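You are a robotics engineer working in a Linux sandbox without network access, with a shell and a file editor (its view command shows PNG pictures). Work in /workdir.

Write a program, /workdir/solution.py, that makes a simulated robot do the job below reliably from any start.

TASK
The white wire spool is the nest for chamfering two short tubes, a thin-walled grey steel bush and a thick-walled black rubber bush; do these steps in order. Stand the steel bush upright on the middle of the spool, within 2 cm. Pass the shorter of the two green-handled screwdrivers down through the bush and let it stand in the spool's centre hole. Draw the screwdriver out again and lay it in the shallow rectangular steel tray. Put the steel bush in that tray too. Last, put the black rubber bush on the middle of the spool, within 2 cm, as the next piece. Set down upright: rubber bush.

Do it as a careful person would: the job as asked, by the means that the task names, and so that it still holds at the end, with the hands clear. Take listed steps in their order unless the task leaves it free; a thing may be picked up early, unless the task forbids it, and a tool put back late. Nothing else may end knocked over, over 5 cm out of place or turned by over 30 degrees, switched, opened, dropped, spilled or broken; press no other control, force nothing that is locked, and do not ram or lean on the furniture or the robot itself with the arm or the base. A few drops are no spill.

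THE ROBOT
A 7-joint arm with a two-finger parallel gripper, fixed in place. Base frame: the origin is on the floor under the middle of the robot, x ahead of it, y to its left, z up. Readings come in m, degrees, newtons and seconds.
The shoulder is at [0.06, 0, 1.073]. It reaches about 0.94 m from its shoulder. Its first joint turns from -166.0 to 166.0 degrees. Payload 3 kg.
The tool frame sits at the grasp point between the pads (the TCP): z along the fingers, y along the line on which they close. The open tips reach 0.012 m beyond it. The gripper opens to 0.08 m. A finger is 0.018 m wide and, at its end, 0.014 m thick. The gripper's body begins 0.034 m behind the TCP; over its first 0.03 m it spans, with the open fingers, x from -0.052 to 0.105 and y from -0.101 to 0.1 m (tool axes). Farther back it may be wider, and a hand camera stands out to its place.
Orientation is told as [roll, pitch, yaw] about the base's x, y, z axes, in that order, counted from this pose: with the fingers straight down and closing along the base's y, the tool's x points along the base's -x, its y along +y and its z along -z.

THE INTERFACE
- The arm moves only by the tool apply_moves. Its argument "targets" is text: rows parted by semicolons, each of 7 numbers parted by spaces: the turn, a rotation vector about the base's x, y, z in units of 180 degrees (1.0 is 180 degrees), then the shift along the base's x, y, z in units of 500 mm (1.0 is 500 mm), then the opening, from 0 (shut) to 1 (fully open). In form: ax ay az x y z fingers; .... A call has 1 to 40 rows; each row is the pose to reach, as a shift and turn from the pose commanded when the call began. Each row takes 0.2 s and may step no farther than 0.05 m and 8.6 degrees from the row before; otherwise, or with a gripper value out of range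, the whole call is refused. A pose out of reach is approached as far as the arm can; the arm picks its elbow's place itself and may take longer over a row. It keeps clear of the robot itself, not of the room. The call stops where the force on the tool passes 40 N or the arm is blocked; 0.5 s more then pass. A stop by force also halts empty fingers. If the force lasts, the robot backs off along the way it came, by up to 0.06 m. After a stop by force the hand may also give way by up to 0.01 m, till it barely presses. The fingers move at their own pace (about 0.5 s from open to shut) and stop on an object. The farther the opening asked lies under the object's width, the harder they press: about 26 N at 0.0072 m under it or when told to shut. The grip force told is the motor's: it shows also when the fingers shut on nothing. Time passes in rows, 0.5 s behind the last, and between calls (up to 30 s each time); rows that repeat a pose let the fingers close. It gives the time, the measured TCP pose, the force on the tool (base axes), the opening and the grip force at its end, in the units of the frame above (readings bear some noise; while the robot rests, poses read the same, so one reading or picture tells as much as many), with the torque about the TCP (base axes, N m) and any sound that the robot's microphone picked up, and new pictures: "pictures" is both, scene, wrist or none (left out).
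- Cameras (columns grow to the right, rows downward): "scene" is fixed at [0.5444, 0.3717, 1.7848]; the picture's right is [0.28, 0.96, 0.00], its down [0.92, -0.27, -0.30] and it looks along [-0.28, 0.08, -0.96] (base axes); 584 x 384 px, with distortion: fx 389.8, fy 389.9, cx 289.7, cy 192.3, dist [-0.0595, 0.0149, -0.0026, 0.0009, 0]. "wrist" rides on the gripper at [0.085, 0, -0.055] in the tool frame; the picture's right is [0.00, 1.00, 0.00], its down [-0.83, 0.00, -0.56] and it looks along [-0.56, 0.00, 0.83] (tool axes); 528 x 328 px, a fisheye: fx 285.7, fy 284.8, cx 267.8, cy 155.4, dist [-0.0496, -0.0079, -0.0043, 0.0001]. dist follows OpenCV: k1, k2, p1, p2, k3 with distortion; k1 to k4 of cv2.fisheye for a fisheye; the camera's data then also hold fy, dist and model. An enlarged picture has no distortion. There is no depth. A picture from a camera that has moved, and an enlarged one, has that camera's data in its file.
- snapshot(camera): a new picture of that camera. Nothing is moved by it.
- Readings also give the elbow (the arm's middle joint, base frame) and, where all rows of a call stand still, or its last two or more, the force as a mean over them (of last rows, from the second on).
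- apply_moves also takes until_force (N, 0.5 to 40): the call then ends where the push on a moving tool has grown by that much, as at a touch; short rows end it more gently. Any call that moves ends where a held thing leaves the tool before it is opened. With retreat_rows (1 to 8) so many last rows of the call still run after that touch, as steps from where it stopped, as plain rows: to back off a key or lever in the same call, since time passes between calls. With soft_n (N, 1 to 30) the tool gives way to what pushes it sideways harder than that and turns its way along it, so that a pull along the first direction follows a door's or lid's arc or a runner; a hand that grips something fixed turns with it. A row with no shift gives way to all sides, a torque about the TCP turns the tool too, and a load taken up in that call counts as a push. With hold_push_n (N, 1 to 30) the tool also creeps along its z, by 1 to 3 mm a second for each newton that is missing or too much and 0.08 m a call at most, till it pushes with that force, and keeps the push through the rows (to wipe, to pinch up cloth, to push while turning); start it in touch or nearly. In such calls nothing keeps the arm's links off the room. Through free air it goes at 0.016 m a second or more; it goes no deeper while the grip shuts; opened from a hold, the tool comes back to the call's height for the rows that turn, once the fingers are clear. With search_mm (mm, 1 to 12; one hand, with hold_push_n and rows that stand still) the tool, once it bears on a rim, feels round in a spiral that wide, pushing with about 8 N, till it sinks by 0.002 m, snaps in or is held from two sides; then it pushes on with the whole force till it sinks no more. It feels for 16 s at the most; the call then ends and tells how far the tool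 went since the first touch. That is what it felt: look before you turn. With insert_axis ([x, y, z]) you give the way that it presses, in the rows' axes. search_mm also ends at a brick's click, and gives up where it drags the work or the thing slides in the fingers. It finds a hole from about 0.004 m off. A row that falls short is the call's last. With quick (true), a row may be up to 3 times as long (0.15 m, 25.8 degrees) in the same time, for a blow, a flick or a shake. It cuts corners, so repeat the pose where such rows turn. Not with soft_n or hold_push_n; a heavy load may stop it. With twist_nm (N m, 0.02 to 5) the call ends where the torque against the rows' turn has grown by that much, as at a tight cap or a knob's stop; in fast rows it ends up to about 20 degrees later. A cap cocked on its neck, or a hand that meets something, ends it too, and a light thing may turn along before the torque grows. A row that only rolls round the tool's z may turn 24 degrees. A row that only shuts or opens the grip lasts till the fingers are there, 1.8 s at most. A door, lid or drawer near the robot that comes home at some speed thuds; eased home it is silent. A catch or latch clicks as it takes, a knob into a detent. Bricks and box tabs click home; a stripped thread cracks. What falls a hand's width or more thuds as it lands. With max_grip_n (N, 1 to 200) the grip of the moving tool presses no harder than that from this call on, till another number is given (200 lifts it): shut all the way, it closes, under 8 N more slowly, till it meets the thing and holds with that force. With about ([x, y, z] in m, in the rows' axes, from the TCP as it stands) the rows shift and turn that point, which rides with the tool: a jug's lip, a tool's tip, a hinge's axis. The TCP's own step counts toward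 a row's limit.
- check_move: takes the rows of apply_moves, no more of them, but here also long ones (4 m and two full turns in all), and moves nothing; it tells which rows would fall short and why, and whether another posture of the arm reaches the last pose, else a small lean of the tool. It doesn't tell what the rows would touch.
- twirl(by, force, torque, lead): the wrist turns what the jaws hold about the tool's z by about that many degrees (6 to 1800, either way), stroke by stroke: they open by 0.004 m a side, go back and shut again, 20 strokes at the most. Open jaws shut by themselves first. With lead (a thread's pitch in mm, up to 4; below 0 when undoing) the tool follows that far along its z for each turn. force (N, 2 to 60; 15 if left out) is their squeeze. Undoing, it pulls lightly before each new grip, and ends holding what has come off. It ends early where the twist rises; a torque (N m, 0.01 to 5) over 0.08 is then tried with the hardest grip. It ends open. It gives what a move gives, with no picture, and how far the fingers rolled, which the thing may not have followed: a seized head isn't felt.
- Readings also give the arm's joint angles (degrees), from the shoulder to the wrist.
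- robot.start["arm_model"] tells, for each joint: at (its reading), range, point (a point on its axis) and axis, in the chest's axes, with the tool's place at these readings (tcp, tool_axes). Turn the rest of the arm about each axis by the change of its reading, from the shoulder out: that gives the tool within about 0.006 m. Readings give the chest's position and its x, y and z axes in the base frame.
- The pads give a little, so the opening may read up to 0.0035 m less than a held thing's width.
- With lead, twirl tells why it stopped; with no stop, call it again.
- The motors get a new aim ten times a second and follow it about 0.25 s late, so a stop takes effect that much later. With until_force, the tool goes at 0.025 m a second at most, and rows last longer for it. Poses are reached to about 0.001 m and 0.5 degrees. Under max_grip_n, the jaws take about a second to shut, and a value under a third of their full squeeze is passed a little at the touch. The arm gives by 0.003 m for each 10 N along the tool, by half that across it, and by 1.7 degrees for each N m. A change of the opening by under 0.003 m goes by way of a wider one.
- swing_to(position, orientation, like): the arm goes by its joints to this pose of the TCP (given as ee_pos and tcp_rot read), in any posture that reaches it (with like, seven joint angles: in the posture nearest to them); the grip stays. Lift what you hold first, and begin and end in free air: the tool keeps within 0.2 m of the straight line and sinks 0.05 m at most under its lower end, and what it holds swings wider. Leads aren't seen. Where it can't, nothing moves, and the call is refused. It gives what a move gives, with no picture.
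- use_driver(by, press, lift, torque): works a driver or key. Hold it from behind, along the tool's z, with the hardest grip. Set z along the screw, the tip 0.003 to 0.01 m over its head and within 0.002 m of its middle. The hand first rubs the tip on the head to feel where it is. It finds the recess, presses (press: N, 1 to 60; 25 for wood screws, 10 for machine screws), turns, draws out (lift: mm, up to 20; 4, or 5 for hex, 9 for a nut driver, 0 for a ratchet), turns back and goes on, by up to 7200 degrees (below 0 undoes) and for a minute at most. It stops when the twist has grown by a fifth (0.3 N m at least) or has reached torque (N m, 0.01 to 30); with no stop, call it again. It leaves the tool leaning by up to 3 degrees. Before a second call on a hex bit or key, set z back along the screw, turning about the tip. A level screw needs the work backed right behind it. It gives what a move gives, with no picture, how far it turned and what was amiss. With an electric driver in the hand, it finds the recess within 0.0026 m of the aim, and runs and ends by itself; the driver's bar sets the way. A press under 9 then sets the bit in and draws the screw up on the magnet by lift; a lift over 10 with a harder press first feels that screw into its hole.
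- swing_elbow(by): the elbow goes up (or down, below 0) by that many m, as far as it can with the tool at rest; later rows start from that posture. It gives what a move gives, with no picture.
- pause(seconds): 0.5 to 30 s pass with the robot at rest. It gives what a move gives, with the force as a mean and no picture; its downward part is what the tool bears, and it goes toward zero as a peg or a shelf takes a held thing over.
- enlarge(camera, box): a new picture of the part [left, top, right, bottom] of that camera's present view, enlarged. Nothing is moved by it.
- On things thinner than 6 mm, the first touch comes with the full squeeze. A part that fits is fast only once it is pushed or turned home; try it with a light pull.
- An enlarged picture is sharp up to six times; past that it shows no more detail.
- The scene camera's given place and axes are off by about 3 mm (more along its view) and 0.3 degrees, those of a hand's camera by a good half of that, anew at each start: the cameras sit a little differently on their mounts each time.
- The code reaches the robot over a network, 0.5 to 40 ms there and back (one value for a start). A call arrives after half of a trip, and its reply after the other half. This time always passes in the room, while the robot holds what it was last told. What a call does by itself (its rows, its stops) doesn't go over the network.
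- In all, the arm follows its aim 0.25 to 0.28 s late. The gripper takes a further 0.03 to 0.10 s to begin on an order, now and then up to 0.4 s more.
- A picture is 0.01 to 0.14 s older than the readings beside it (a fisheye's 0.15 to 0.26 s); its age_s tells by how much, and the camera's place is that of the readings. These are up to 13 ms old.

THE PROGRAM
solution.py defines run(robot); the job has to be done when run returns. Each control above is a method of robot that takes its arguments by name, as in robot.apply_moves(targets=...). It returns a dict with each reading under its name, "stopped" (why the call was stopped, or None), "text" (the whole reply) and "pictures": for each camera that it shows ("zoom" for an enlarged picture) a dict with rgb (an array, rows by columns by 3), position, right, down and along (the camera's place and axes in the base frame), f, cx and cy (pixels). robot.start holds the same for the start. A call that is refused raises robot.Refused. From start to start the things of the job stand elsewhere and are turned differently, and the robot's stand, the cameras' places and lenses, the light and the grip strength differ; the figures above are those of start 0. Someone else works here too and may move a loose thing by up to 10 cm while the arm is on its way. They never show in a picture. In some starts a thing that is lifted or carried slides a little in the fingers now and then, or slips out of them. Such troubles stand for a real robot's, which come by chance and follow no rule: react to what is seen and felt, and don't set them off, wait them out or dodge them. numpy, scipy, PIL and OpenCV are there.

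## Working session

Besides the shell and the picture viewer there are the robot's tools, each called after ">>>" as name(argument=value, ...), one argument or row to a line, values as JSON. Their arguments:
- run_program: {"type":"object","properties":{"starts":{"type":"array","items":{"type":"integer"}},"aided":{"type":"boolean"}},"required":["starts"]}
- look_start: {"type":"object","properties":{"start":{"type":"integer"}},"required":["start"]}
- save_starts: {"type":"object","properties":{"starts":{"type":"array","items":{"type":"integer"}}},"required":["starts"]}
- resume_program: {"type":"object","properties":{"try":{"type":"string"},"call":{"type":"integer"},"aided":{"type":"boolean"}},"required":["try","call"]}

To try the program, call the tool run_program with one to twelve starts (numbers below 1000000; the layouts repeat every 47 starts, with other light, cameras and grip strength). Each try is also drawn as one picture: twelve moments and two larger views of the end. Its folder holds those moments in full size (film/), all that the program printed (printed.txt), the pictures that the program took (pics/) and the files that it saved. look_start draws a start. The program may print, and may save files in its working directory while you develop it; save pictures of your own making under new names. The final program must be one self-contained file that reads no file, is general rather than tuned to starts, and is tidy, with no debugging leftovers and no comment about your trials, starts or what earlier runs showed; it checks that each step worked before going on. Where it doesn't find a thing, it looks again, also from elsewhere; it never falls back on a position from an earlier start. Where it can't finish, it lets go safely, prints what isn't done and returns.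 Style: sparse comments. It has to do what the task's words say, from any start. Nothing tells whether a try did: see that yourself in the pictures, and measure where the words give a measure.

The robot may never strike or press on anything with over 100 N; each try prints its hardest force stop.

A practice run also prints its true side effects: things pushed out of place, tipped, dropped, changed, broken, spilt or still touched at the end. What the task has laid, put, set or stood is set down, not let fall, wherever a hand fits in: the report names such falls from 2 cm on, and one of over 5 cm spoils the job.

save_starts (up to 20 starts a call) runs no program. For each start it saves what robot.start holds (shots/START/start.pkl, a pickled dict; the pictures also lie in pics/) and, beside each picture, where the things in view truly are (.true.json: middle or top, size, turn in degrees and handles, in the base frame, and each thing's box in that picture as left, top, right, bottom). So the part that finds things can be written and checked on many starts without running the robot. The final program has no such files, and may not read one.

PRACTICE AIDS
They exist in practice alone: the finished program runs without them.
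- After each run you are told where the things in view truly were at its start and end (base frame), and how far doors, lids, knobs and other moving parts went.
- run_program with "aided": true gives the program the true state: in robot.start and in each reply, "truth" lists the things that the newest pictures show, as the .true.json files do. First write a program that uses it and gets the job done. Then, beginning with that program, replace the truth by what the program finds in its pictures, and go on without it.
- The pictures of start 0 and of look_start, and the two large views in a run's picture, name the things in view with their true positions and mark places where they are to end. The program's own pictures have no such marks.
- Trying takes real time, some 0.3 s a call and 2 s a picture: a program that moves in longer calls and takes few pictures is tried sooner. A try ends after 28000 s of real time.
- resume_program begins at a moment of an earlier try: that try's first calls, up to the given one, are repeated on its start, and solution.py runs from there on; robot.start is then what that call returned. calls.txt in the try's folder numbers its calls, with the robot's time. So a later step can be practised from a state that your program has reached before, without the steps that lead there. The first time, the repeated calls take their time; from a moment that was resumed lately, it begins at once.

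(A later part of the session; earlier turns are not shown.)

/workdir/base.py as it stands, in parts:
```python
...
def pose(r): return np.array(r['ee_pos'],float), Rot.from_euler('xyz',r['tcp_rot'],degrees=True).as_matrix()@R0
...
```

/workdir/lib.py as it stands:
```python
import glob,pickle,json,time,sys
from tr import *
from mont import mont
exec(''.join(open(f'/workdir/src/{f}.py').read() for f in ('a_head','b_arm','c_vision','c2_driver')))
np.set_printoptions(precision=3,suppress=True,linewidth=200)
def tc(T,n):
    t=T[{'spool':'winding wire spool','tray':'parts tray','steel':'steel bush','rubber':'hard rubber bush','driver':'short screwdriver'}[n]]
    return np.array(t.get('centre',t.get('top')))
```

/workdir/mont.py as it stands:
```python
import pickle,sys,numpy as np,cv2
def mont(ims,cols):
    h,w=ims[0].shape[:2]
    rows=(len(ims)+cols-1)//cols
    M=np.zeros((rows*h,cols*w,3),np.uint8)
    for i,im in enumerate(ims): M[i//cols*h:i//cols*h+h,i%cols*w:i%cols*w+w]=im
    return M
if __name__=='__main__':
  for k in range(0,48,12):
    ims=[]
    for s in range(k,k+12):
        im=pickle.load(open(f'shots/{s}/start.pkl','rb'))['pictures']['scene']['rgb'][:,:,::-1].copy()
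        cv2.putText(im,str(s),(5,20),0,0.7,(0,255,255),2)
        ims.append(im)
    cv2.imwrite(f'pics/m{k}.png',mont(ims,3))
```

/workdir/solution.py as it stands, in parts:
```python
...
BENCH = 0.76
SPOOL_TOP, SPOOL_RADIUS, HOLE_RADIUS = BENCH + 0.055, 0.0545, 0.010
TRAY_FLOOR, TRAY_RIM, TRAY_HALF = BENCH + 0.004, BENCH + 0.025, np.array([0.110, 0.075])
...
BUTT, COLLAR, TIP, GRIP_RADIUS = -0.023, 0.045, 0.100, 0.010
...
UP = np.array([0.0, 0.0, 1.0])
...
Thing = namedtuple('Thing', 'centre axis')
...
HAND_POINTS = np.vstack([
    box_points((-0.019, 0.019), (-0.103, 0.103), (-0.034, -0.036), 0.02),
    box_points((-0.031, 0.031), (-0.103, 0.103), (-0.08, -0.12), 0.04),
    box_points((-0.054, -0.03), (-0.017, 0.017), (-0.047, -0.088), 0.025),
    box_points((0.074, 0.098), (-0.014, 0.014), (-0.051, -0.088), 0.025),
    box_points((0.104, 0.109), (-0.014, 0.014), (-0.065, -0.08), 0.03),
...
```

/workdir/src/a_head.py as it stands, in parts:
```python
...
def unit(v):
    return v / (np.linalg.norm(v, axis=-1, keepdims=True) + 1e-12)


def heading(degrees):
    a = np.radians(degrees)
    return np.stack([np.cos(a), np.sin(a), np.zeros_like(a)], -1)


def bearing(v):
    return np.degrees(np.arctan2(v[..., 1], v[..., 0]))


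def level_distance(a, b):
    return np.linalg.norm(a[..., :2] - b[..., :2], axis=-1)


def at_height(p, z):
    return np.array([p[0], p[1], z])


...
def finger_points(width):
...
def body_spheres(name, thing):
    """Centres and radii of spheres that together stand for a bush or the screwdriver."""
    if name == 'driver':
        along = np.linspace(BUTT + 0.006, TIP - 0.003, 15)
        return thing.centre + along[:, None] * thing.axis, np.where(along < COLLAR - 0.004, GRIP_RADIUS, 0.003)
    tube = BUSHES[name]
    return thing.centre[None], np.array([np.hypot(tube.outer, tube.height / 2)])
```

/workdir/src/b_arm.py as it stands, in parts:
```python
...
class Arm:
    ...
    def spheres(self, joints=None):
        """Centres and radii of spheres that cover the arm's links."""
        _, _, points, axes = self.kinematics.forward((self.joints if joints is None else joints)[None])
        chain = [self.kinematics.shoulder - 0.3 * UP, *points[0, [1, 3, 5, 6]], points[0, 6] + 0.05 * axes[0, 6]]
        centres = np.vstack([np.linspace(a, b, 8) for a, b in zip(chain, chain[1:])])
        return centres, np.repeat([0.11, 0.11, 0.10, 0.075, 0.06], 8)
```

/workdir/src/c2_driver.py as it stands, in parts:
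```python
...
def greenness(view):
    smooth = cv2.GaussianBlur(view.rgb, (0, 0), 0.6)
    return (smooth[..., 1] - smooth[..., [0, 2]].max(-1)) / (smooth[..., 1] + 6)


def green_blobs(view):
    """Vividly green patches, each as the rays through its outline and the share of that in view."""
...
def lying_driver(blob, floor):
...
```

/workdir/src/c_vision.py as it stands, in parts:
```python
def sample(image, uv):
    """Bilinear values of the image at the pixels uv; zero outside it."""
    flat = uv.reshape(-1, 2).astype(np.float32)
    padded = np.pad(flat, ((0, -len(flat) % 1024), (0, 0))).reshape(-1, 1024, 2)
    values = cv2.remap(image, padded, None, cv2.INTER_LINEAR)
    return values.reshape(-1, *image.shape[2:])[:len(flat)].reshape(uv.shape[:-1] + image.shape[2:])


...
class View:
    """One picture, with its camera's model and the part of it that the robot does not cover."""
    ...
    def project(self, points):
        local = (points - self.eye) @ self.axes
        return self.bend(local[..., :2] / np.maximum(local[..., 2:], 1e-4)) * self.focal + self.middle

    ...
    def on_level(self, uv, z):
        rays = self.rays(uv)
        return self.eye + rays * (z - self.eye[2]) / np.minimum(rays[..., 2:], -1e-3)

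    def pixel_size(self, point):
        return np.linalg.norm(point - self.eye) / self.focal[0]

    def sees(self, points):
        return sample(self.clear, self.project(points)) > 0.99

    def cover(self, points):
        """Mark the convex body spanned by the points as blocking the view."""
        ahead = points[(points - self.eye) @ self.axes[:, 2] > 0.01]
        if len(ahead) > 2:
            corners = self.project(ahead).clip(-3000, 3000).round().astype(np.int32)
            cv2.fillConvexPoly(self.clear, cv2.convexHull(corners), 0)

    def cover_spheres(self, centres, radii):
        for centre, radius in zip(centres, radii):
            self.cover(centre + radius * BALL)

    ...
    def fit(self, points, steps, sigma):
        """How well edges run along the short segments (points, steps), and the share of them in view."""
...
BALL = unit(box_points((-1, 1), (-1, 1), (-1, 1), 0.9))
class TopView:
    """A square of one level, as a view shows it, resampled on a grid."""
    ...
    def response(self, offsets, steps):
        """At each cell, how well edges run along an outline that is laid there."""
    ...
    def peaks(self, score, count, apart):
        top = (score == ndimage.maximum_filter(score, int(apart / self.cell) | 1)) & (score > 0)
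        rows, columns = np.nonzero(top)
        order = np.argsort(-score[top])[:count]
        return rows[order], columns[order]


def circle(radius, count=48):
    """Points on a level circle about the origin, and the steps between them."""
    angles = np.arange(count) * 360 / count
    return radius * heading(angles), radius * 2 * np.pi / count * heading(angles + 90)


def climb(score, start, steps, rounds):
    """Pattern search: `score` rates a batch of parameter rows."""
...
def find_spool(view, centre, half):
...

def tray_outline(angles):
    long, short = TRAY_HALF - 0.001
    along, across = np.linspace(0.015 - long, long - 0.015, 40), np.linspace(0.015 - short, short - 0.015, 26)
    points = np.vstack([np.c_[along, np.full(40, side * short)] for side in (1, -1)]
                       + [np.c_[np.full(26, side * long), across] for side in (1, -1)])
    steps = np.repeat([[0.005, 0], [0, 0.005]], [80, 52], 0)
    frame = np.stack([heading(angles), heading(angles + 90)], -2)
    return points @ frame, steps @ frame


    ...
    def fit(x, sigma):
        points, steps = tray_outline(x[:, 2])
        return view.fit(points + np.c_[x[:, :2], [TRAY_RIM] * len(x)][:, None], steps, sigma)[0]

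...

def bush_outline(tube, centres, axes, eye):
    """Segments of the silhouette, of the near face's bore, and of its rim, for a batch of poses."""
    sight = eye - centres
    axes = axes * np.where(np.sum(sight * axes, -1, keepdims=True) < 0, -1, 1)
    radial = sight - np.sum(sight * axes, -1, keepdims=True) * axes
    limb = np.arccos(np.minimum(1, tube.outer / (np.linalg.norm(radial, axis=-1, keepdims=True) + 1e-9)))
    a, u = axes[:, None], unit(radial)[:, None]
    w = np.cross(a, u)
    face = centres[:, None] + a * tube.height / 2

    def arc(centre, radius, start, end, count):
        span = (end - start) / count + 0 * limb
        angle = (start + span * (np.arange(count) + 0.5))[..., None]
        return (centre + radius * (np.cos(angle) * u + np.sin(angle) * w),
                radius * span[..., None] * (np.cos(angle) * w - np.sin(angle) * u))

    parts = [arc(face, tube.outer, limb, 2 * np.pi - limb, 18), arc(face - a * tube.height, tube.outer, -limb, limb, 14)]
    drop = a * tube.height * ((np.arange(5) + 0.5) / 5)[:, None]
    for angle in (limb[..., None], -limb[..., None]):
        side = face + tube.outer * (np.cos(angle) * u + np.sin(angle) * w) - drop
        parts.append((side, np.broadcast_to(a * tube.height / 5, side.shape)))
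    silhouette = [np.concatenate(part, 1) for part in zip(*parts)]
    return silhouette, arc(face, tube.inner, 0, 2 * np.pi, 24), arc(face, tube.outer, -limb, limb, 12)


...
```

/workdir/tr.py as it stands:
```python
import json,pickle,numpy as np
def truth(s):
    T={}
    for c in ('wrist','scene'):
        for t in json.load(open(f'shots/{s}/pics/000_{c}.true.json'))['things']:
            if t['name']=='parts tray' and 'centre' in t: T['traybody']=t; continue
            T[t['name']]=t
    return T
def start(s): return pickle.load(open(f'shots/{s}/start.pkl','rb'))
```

```bash
cd /workdir && python - <<'E'
s=open('src/c_vision.py').read()
a=s.index('def tray_outline'); b=s.index('def bush_outline')
s=s[:a]+'''def tray_outline(angles, inset=0.0):
    long, short = TRAY_HALF - inset
    along, across = np.linspace(0.018 - long, long - 0.018, 40), np.linspace(0.018 - short, short - 0.018, 26)
    points = np.vstack([np.c_[along, np.full(40, side * short)] for side in (1, -1)]
                       + [np.c_[np.full(26, side * long), across] for side in (1, -1)])
    steps = np.repeat([[-0.005, 0], [0.005, 0], [0, 0.005], [0, -0.005]], [40, 40, 26, 26], 0)
    frame = np.stack([heading(angles), heading(angles + 90)], -2)
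    return points @ frame, steps @ frame


def tray_fit(view, x, gap):
    """How much darker it is just inside the silhouette than just outside, for rows of (x, y, bearing)."""
    (rim, steps), (base, _) = tray_outline(x[:, 2], 0.001), tray_outline(x[:, 2], 0.006)
    rim, base = (part + np.c_[x[:, :2], [z] * len(x)][:, None] for part, z in ((rim, TRAY_RIM), (base, BENCH + 0.002)))
    outward = unit(np.cross(steps, UP))
    sight = view.eye - base
    facing = np.sum(sight * outward, -1) > 0.22 * sight[..., 2]
    edge = np.where(facing[..., None], base, rim)
    outside, inside = (view.project(edge + side * gap * outward) for side in (1, -1))
    seen = np.minimum(sample(view.clear, outside), sample(view.clear, inside))
    contrast = np.tanh((sample(view.shade, outside) - sample(view.shade, inside)) / 0.5)
    return (contrast * seen).mean(1) / np.maximum(seen.mean(1), 0.6)


def find_tray(view, centre, half):
    top = TopView(view, at_height(centre, TRAY_RIM - 0.005), half, 0.005)
    angles = np.arange(0.0, 180, 4)
    responses = np.array([top.response(*outline) for outline in zip(*tray_outline(angles, 0.002))])
    rows, columns = top.peaks(responses.max(0), 6, 0.02)
    found = []
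    for point, angle in zip(top.points[rows, columns], angles[responses.argmax(0)[rows, columns]]):
        x = [*point[:2], angle]
        for gap in (0.009, 0.005, max(0.0025, 1.2 * view.pixel_size(point))):
            x = climb(lambda batch: tray_fit(view, batch, gap), x, [gap / 2, gap / 2, 250 * gap], 2)
        edges = view.fit(tray_outline(x[2], 0.001)[0] + at_height(x, TRAY_RIM), tray_outline(x[2])[1], 1.0)[0]
        found.append((tray_fit(view, x[None], gap)[0] + 0.3 * edges, Thing(at_height(x, TRAY_RIM), heading(x[2]))))
    return sorted(found, key=lambda item: -item[0])


def find_bench_edge(view, shoulder):
    """The bench's near edge, as a point on it and the way inward: the longest step from dark to bright."""
    def steps(angles, distances):
        inward, along = heading(angles)[:, None, None], heading(angles + 90)[:, None, None]
        points = at_height(shoulder, BENCH) + distances[:, None, None] * inward + np.arange(-0.7, 0.7, 0.01)[:, None] * along
        uv = view.project(points)
        shade, seen = sample(view.shade, uv), sample(view.clear, uv)
        return (np.tanh((shade[:, 3:] - shade[:, :-3]) / 0.15) * seen[:, 3:] * seen[:, :-3]).sum(2)

    angles, distances = np.arange(-90.0, 180), np.arange(0.12, 0.65, 0.005)
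    score = steps(angles, distances)
    i, j = np.unravel_index(np.argmax(score), score.shape)
    return Thing(at_height(shoulder, BENCH) + (distances[j] + 0.0075) * heading(angles[i]), heading(angles[i]))


'''+s[b:]
open('src/c_vision.py','w').write(s)
E
cat > src/c3_map.py <<'E'


def disc(radius):
    size = 2 * int(round(radius)) + 1
    return cv2.getStructuringElement(cv2.MORPH_ELLIPSE, (size, size))


def thing_hull(name, thing, margin):
    """Points whose convex hull holds the thing, grown by the margin."""
    if name == 'spool':
        return np.vstack([at_height(thing.centre, z) + circle(SPOOL_RADIUS + margin, 16)[0] for z in (BENCH, SPOOL_TOP)])
    if name == 'tray':
        corners = np.array([[1, 1], [1, -1], [-1, 1], [-1, -1]]) * (TRAY_HALF + margin)
        return np.vstack([at_height(thing.centre, z) + corners @ [thing.axis, np.cross(UP, thing.axis)]
                          for z in (BENCH, TRAY_RIM)])
    return np.vstack([centre + (radius + margin) * BALL for centre, radius in zip(*body_spheres(name, thing))])


class BenchMap:
    """Where the bench is bare, and where other things lie or stand on it, from a scene picture."""

    def __init__(self, view, edge, things):
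        self.cell, self.corner = 0.005, edge.centre + 0.3 * edge.axis - [0.9, 0.9, 0]
        top = TopView(view, self.corner + [0.9, 0.9, 0], 0.9, self.cell)
        in_frame = np.all(np.abs(view.project(top.points) / view.shade.shape[::-1] - 0.5) < 0.5, -1)
        on_bench = (top.points - edge.centre) @ edge.axis > 0.012
        for name, thing in things.items():
            view.cover(thing_hull(name, thing, 0.014))
        known = on_bench & view.sees(top.points)
        shade = top.log.mean(2)
        bare = np.quantile(shade[known], 0.7)
        for _ in range(2):
            weight = (known & (shade > bare - 0.3)).astype(np.float32)
            total, share = (cv2.GaussianBlur(a, (0, 0), 0.1 / self.cell) for a in (shade * weight, weight))
            bare = total / (share + 1e-6)
        rough = cv2.morphologyEx(shade, cv2.MORPH_GRADIENT, disc(1))
        used = (known & ((shade < bare - 0.6) | (rough > 0.4))).astype(np.uint8)
        used = ndimage.binary_fill_holes(cv2.morphologyEx(used, cv2.MORPH_CLOSE, disc(2)) | (on_bench & ~in_frame))
        used &= known | (on_bench & ~in_frame)
        tall = cv2.morphologyEx(used.astype(np.uint8), cv2.MORPH_OPEN, disc(0.03 / self.cell)) > 0
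        self.to_tall, self.to_used = (
            self.cell * (ndimage.distance_transform_edt(~mask) - ndimage.distance_transform_edt(mask)).astype(np.float32)
            for mask in (tall, used))

    def read(self, grid, points):
        return sample(grid, ((points - self.corner)[..., :2] / self.cell).clip(0, len(grid) - 1))
E
sed -i "s/'c2_driver')/'c2_driver','c3_map')/" lib.py
cat >> lib.py <<'E'
class FakeRobot:
    def __init__(s,st): s.start=st
def scene_view(st):
    arm=Arm(FakeRobot(st)); v=View(st['pictures']['scene'])
    v.cover_spheres(*arm.spheres()); v.cover(arm.pose.p+np.vstack([HAND_POINTS,finger_points(arm.width)])@arm.pose.R.T*1.1)
    return v,arm
E
cat > t3.py <<'E'
from lib import *
ims=[]
for s in range(60):
    st=start(s); T=truth(s); v,arm=scene_view(st); sh=arm.kinematics.shoulder
    t0=time.time(); e=find_bench_edge(v,sh); t1=time.time()
    mid=e.centre+.25*e.axis
    tr=[x for x in find_tray(v,mid,.7) if (x[1].centre-e.centre)@e.axis>.05]; t2=time.time()
    sp=find_spool(v,mid,.7); t3=time.time()
    dr=sorted([lying_driver(b,BENCH) for b in green_blobs(v)],key=lambda f:-f[0]); t4=time.time()
    d=tr[0][1]; other=[x[0] for x in tr if level_distance(x[1].centre,d.centre)>.05]
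    ins=[(tc(T,n)-e.centre)@e.axis for n in ('spool','steel','rubber','driver','tray')]
    print(s,'edge %.0f %.2f hand %.0f'%(bearing(e.axis),level_distance(e.centre,sh),bearing(arm.pose.p-sh)),np.round(ins,2),'tray %.2f/%.2f err %.0f %.1f'%(tr[0][0],max(other+[0]),1e3*level_distance(d.centre,tc(T,'tray')),(bearing(d.axis)-T['parts tray']['yaw']+90)%180-90),
      'sp %.2f %.0f'%(sp[0][0],1e3*level_distance(sp[0][1].centre,tc(T,'spool'))),'drv',['%.2f %.0f'%(f[0],1e3*level_distance(f[1].centre+.0385*f[1].axis,tc(T,'driver'))) for f in dr[:3]])
    if s%5==0:
        things={'spool':sp[0][1],'tray':d,'driver':dr[0][1],'steel':Thing(tc(T,'steel'),UP),'rubber':Thing(tc(T,'rubber'),UP)}
        im=st['pictures']['scene']['rgb'][:,:,::-1].copy(); im[v.clear<.5]//=2
        m=BenchMap(v,e,things)
        uv=np.stack(np.meshgrid(np.arange(584.),np.arange(384.)),-1); P=v.on_level(uv,BENCH)
        for g,c in ((m.to_used,(0,255,255)),(m.to_tall,(0,0,255))):
            cv2.drawContours(im,cv2.findContours((m.read(g,P)<0).astype(np.uint8),cv2.RETR_LIST,cv2.CHAIN_APPROX_NONE)[0],-1,c,1)
        for u in v.project(e.centre+np.arange(-1,1,.02)[:,None]*np.cross(UP,e.axis)): cv2.circle(im,(int(u[0]),int(u[1])),1,(255,0,0),-1)
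        ims.append(im)
print(t1-t0,t2-t1,t3-t2,t4-t3)
cv2.imwrite('pics/a.png',mont(ims,3))
E
python t3.py
```

```text
0 edge 45 0.39 hand 91 [0.11 0.2  0.19 0.05 0.37] tray 0.66/0.00 err 5 -0.4 sp 0.79 6 drv ['0.97 6', '0.58 706']
1 edge 0 0.33 hand -12 [0.12 0.24 0.01 0.14 0.39] tray 1.04/0.33 err 1 -0.4 sp 0.85 2 drv ['0.81 2']
2 edge 45 0.41 hand 89 [0.16 0.15 0.17 0.14 0.35] tray 1.03/0.41 err 4 -0.4 sp 0.81 6 drv ['0.68 6']
3 edge 0 0.33 hand 66 [0.06 0.18 0.23 0.06 0.39] tray 0.91/0.30 err 9 0.7 sp 0.88 9 drv ['0.28 669', '0.09 3']
4 edge 45 0.45 hand 100 [0.14 0.16 0.1  0.2  0.38] tray 0.89/0.00 err 11 -0.1 sp 0.76 10 drv ['0.47 57']
5 edge 45 0.39 hand 106 [0.24 0.12 0.26 0.07 0.42] tray 0.64/0.00 err 7 0.5 sp 0.73 7 drv ['0.28 9', '-0.33 699']
6 edge 45 0.40 hand 30 [0.06 0.16 0.05 0.14 0.39] tray 0.64/0.04 err 6 -0.8 sp 0.79 5 drv ['0.45 7']
7 edge 45 0.45 hand 25 [0.13 0.17 0.16 0.02 0.34] tray 0.87/0.00 err 4 -0.6 sp 0.81 4 drv ['0.42 54', '0.22 751']
8 edge 45 0.35 hand 84 [0.15 0.25 0.24 0.03 0.3 ] tray 0.82/0.00 err 5 0.3 sp 0.70 4 drv ['0.46 47']
9 edge 0 0.43 hand 60 [0.16 0.18 0.06 0.02 0.26] tray 0.84/0.00 err 6 0.4 sp 0.79 4 drv ['0.51 3']
10 edge 45 0.44 hand 69 [0.07 0.17 0.19 0.21 0.36] tray 0.87/0.00 err 2 0.9 sp 0.68 2 drv ['0.09 3']
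11 edge 46 0.44 hand 37 [0.06 0.12 0.17 0.16 0.35] tray 0.89/0.10 err 10 0.9 sp 0.64 8 drv ['0.42 9']
12 edge 45 0.40 hand 38 [0.09 0.14 0.21 0.19 0.4 ] tray 0.78/0.04 err 3 -0.1 sp 0.74 5 drv ['0.58 2']
13 edge 1 0.38 hand 32 [0.08 0.16 0.07 0.07 0.43] tray 0.65/0.00 err 6 -0.8 sp 0.67 4 drv ['0.56 5', '0.16 680']
14 edge 0 0.34 hand 4 [0.19 0.19 0.18 0.06 0.37] tray 0.96/0.00 err 6 0.8 sp 0.64 5 drv ['0.56 5']
15 edge 45 0.39 hand 103 [0.1  0.24 0.1  0.1  0.34] tray 1.07/0.00 err 6 0.4 sp 0.81 5 drv ['0.46 6']
16 edge 0 0.33 hand 39 [0.2  0.03 0.16 0.09 0.37] tray 0.91/0.48 err 10 0.2 sp 0.76 3 drv ['0.73 32', '0.72 32']
17 edge 45 0.45 hand 110 [0.08 0.17 0.25 0.05 0.38] tray 0.95/0.05 err 11 0.2 sp 0.90 5 drv ['0.45 13']
18 edge 44 0.44 hand 54 [0.15 0.03 0.15 0.19 0.39] tray 0.78/0.00 err 8 -0.4 sp 0.70 4 drv ['0.44 5']
19 edge 45 0.45 hand 61 [0.11 0.24 0.06 0.1  0.42] tray 1.00/0.00 err 5 0.1 sp 0.70 2 drv ['0.37 49']
20 edge 44 0.45 hand 71 [0.07 0.19 0.17 0.05 0.39] tray 0.86/0.38 err 2 -0.1 sp 0.80 1 drv ['0.72 2']
21 edge 45 0.45 hand 87 [0.16 0.06 0.02 0.12 0.36] tray 0.85/0.31 err 3 -0.1 sp 0.81 7 drv ['0.32 71']
22 edge 46 0.35 hand 59 [0.19 0.11 0.09 0.05 0.4 ] tray 0.89/0.43 err 10 0.0 sp 0.61 10 drv ['0.53 14']
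23 edge 46 0.35 hand 120 [0.11 0.15 0.12 0.14 0.38] tray 1.02/0.00 err 2 0.8 sp 0.78 3 drv ['0.91 2']
24 edge 45 0.44 hand 95 [0.18 0.21 0.17 0.13 0.41] tray 0.73/0.00 err 14 0.3 sp 0.78 10 drv ['0.90 11', '0.58 698']
25 edge 45 0.40 hand 105 [0.17 0.12 0.12 0.06 0.33] tray 1.00/0.00 err 3 -0.2 sp 0.68 1 drv ['0.64 5']
26 edge 45 0.40 hand 39 [0.09 0.12 0.25 0.13 0.36] tray 0.86/0.34 err 7 -0.0 sp 0.90 3 drv ['0.11 7']
27 edge 0 0.33 hand 63 [0.09 0.02 0.17 0.06 0.29] tray 0.95/0.42 err 6 0.5 sp 0.72 4 drv ['0.31 3']
28 edge 45 0.40 hand 31 [0.05 0.23 0.1  0.07 0.36] tray 0.90/0.00 err 6 0.9 sp 0.80 9 drv ['0.45 3']
29 edge 45 0.39 hand 65 [0.18 0.07 0.13 0.11 0.38] tray 0.90/0.03 err 13 0.1 sp 0.90 11 drv ['0.84 11', '0.42 588']
30 edge 45 0.40 hand 17 [0.07 0.03 0.09 0.2  0.38] tray 0.84/0.00 err 5 0.4 sp 0.73 7 drv ['1.04 7']
31 edge 45 0.39 hand 67 [0.18 0.2  0.26 0.05 0.34] tray 0.86/0.00 err 12 0.4 sp 0.86 5 drv ['0.32 668']
32 edge 44 0.39 hand 97 [0.07 0.25 0.06 0.06 0.4 ] tray 0.82/0.31 err 11 0.2 sp 0.79 7 drv ['0.23 8']
33 edge 45 0.40 hand 53 [0.05 0.16 0.03 0.06 0.33] tray 0.92/0.00 err 10 0.6 sp 0.84 8 drv ['0.53 10', '-0.09 640']
34 edge 45 0.44 hand 43 [0.07 0.18 0.23 0.27 0.34] tray 0.86/0.46 err 9 0.6 sp 0.76 4 drv ['0.72 3']
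35 edge 1 0.32 hand 54 [0.16 0.22 0.03 0.03 0.34] tray 0.92/0.00 err 8 -0.4 sp 0.79 6 drv ['0.36 54']
36 edge 45 0.40 hand 76 [0.13 0.03 0.13 0.08 0.32] tray 0.97/0.01 err 12 -0.4 sp 0.82 10 drv ['1.00 13']
37 edge 45 0.39 hand 59 [0.11 0.1  0.1  0.23 0.31] tray 0.67/0.00 err 12 0.0 sp 0.83 8 drv ['0.26 593', '0.10 9']
38 edge 44 0.35 hand 60 [0.12 0.1  0.2  0.18 0.31] tray 0.56/0.00 err 7 0.4 sp 0.75 3 drv ['0.31 6']
39 edge 45 0.45 hand 13 [0.05 0.02 0.04 0.07 0.36] tray 0.92/0.60 err 7 0.5 sp 0.80 4 drv ['0.56 674', '0.38 54']
40 edge 45 0.39 hand 80 [0.12 0.21 0.13 0.08 0.39] tray 0.76/0.00 err 3 1.0 sp 0.74 2 drv ['0.82 665', '0.41 2']
41 edge 0 0.38 hand 55 [0.1  0.16 0.14 0.24 0.38] tray 0.99/0.00 err 2 -0.5 sp 0.82 2 drv ['0.81 54']
42 edge 0 0.38 hand 53 [0.08 0.21 0.18 0.12 0.37] tray 1.08/0.42 err 0 0.4 sp 0.69 3 drv ['0.40 7']
43 edge 45 0.44 hand 82 [0.14 0.17 0.03 0.05 0.34] tray 0.88/0.00 err 8 0.2 sp 0.73 5 drv ['0.23 50']
44 edge 0 0.38 hand -28 [0.07 0.21 0.19 0.08 0.39] tray 0.76/0.00 err 13 0.1 sp 0.77 9 drv ['0.09 8']
45 edge 46 0.35 hand 56 [0.08 0.22 0.08 0.11 0.35] tray 0.97/0.52 err 13 0.5 sp 0.91 7 drv ['0.60 6', '0.58 592']
46 edge 45 0.34 hand 83 [0.07 0.08 0.17 0.08 0.36] tray 0.98/0.04 err 2 0.1 sp 0.80 1 drv ['0.12 2']
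47 edge 45 0.39 hand 41 [0.11 0.2  0.19 0.05 0.37] tray 1.07/0.00 err 4 0.0 sp 0.81 5 drv ['0.44 660', '0.11 7']
48 edge 0 0.33 hand -28 [0.12 0.24 0.01 0.14 0.39] tray 1.02/0.00 err 7 -0.0 sp 0.72 9 drv ['1.00 7']
49 edge 45 0.40 hand 76 [0.17 0.16 0.18 0.15 0.36] tray 0.84/0.00 err 5 -0.3 sp 0.72 2 drv ['0.11 2']
50 edge 0 0.33 hand -11 [0.06 0.18 0.23 0.05 0.38] tray 0.78/0.46 err 9 0.5 sp 0.66 5 drv ['0.10 6']
51 edge 45 0.45 hand 74 [0.14 0.16 0.1  0.2  0.38] tray 0.67/0.08 err 18 -0.4 sp 0.83 7 drv ['0.56 683', '0.38 2']
52 edge 45 0.39 hand 97 [0.23 0.11 0.26 0.07 0.41] tray 0.63/0.00 err 2 0.5 sp 0.78 2 drv ['0.98 5', '0.05 657']
53 edge 45 0.39 hand 63 [0.06 0.17 0.05 0.15 0.39] tray 0.95/0.00 err 2 -0.4 sp 0.64 3 drv ['0.97 2']
54 edge 45 0.44 hand 15 [0.14 0.18 0.17 0.03 0.35] tray 0.88/0.00 err 10 -0.7 sp 0.77 8 drv ['0.10 8']
55 edge 45 0.35 hand 80 [0.15 0.25 0.24 0.03 0.3 ] tray 0.77/0.00 err 3 0.1 sp 0.78 3 drv ['0.92 2', '0.42 723']
56 edge 0 0.43 hand 36 [0.16 0.18 0.06 0.02 0.26] tray 0.93/0.12 err 7 -0.5 sp 0.78 8 drv ['0.61 5']
57 edge 45 0.44 hand 79 [0.07 0.17 0.19 0.21 0.37] tray 0.81/0.00 err 2 0.5 sp 0.75 4 drv ['0.29 12']
58 edge 45 0.44 hand 79 [0.06 0.11 0.16 0.16 0.34] tray 1.02/0.07 err 4 0.4 sp 0.66 2 drv ['0.48 3']
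59 edge 45 0.39 hand 94 [0.09 0.15 0.22 0.19 0.4 ] tray 0.85/0.10 err 1 -0.0 sp 0.70 1 drv ['0.96 0']
0.8970546722412109 0.9390416145324707 0.15379977226257324 0.031746864318847656
```

View /workdir/pics/a.png

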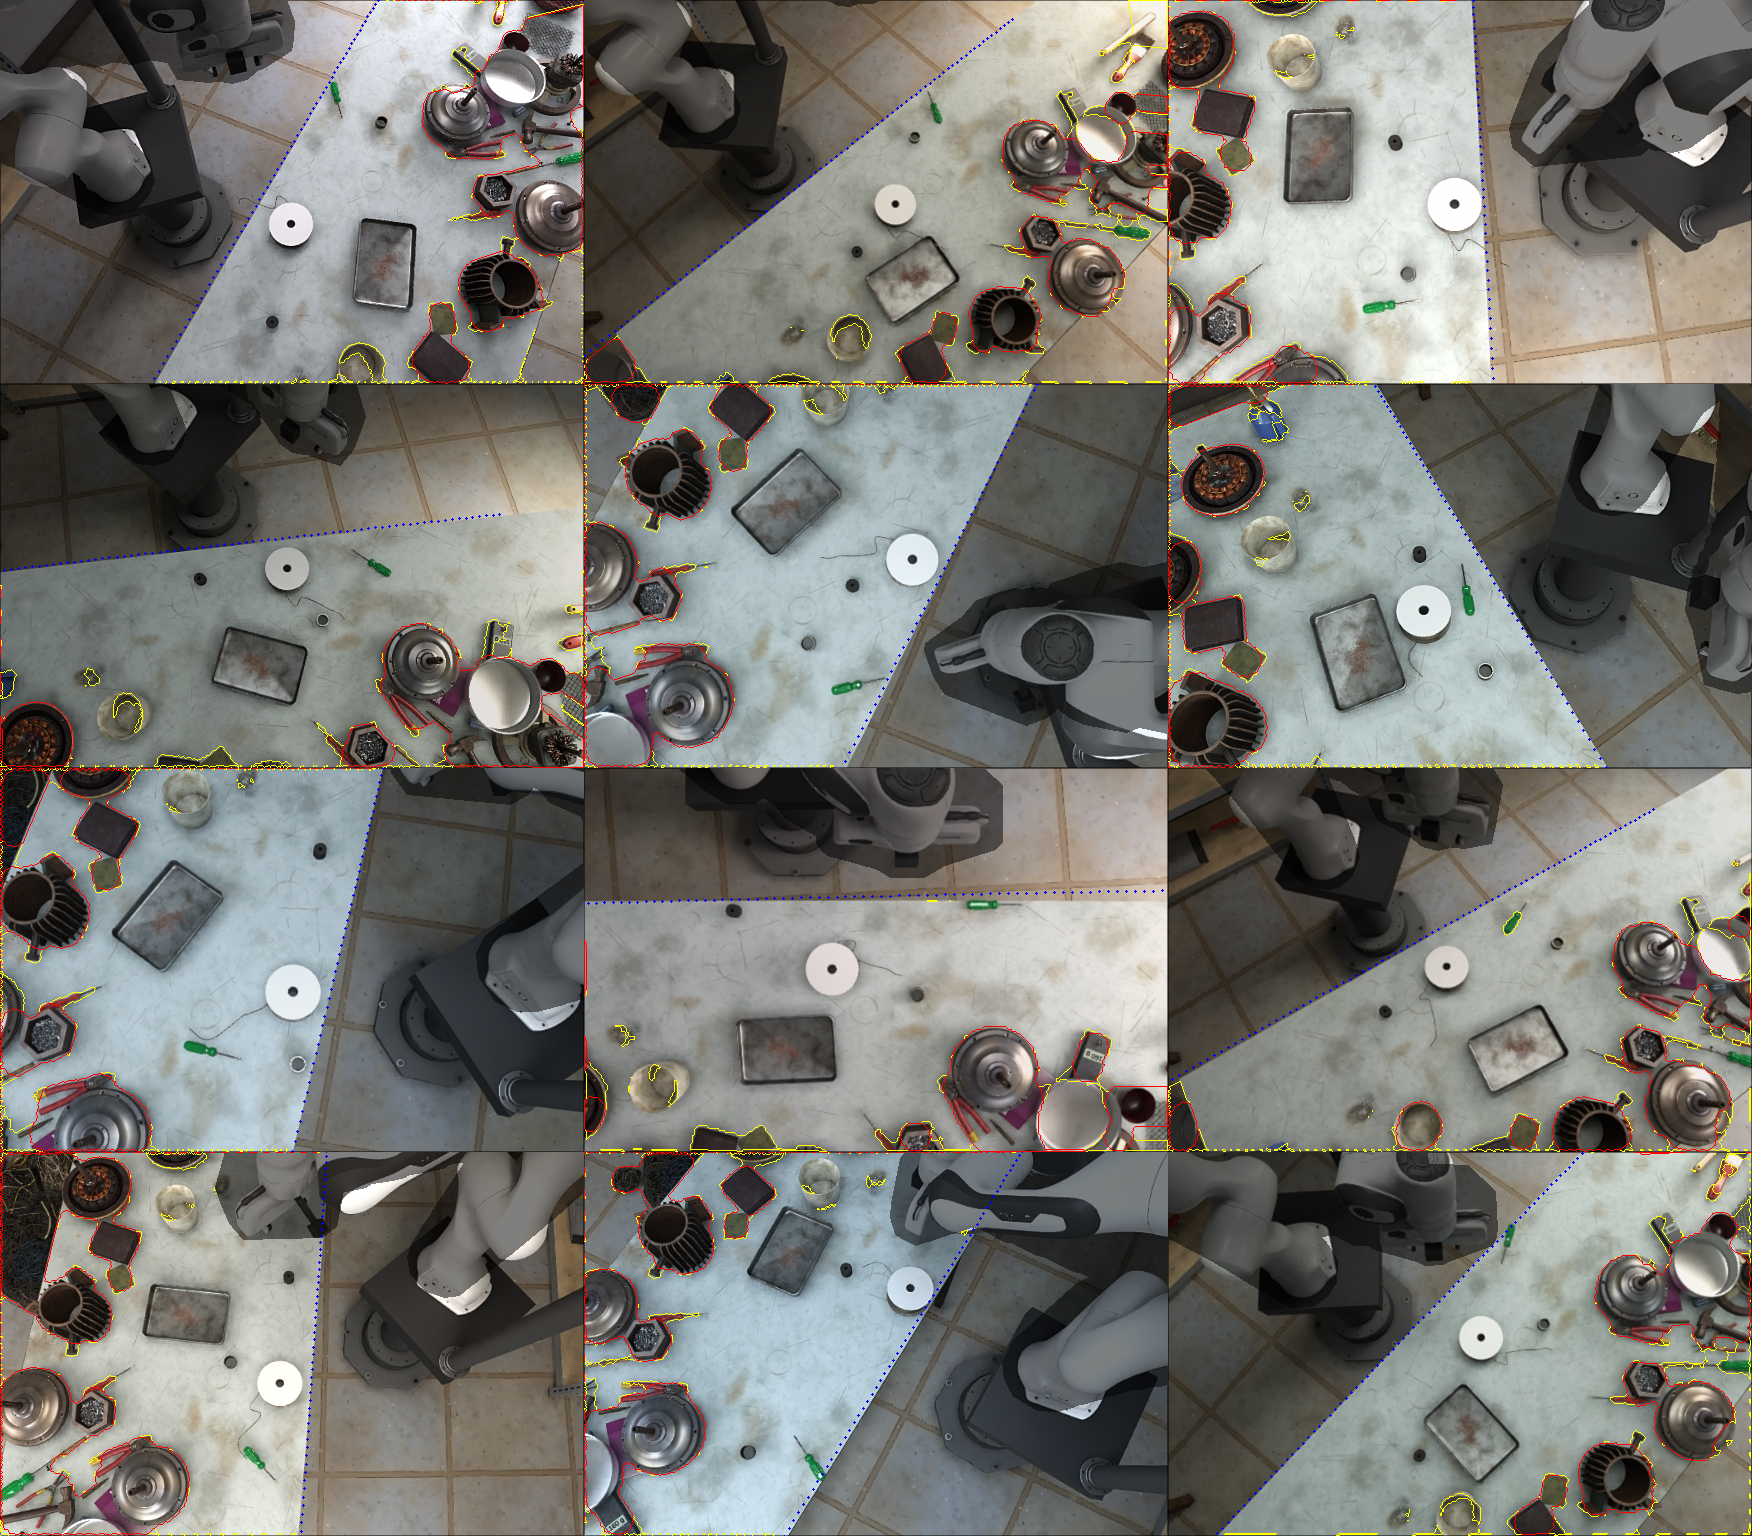

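```bash
cd /workdir && cat > t4.py <<'E'
from lib import *
ims=[]
for s in (3,4,5,10,26,31,32,37,40,44,46,47,49,50,54,16):
    st=start(s); T=truth(s); v,arm=scene_view(st)
    u=v.project(tc(T,'driver')).astype(int)
    pad=lambda a:cv2.resize(cv2.copyMakeBorder(a,40,40,40,40,0)[u[1]+10:u[1]+70,u[0]+10:u[0]+70],None,fx=4,fy=4,interpolation=cv2.INTER_NEAREST)
    a=pad(st['pictures']['scene']['rgb'][:,:,::-1]); b=pad(cv2.applyColorMap(np.clip(greenness(v)*300,0,255).astype(np.uint8),cv2.COLORMAP_JET))
    for B in green_blobs(v):
        for p in v.project(v.eye+B.rays): cv2.circle(a,tuple(((p-u+30.5)*4).astype(int)),1,(0,0,255),-1)
        sc,th=lying_driver(B,BENCH)
        side=unit(np.cross(th.axis,th.centre-v.eye))
        P=np.vstack([th.centre+HANDLE_ALONG[:,None]*th.axis+k*HANDLE_RADII[:,None]*side for k in (1,-1)]+[th.centre+s*th.axis for s in (BUTT,COLLAR,TIP)])
        for p in v.project(P): cv2.circle(a,tuple(((p-u+30.5)*4).astype(int)),1,(255,0,0),-1)
    ims.append(np.hstack([a,b]))
cv2.imwrite('pics/a.png',mont(ims,4))
E
python t4.py
```

```text
(no output)
```

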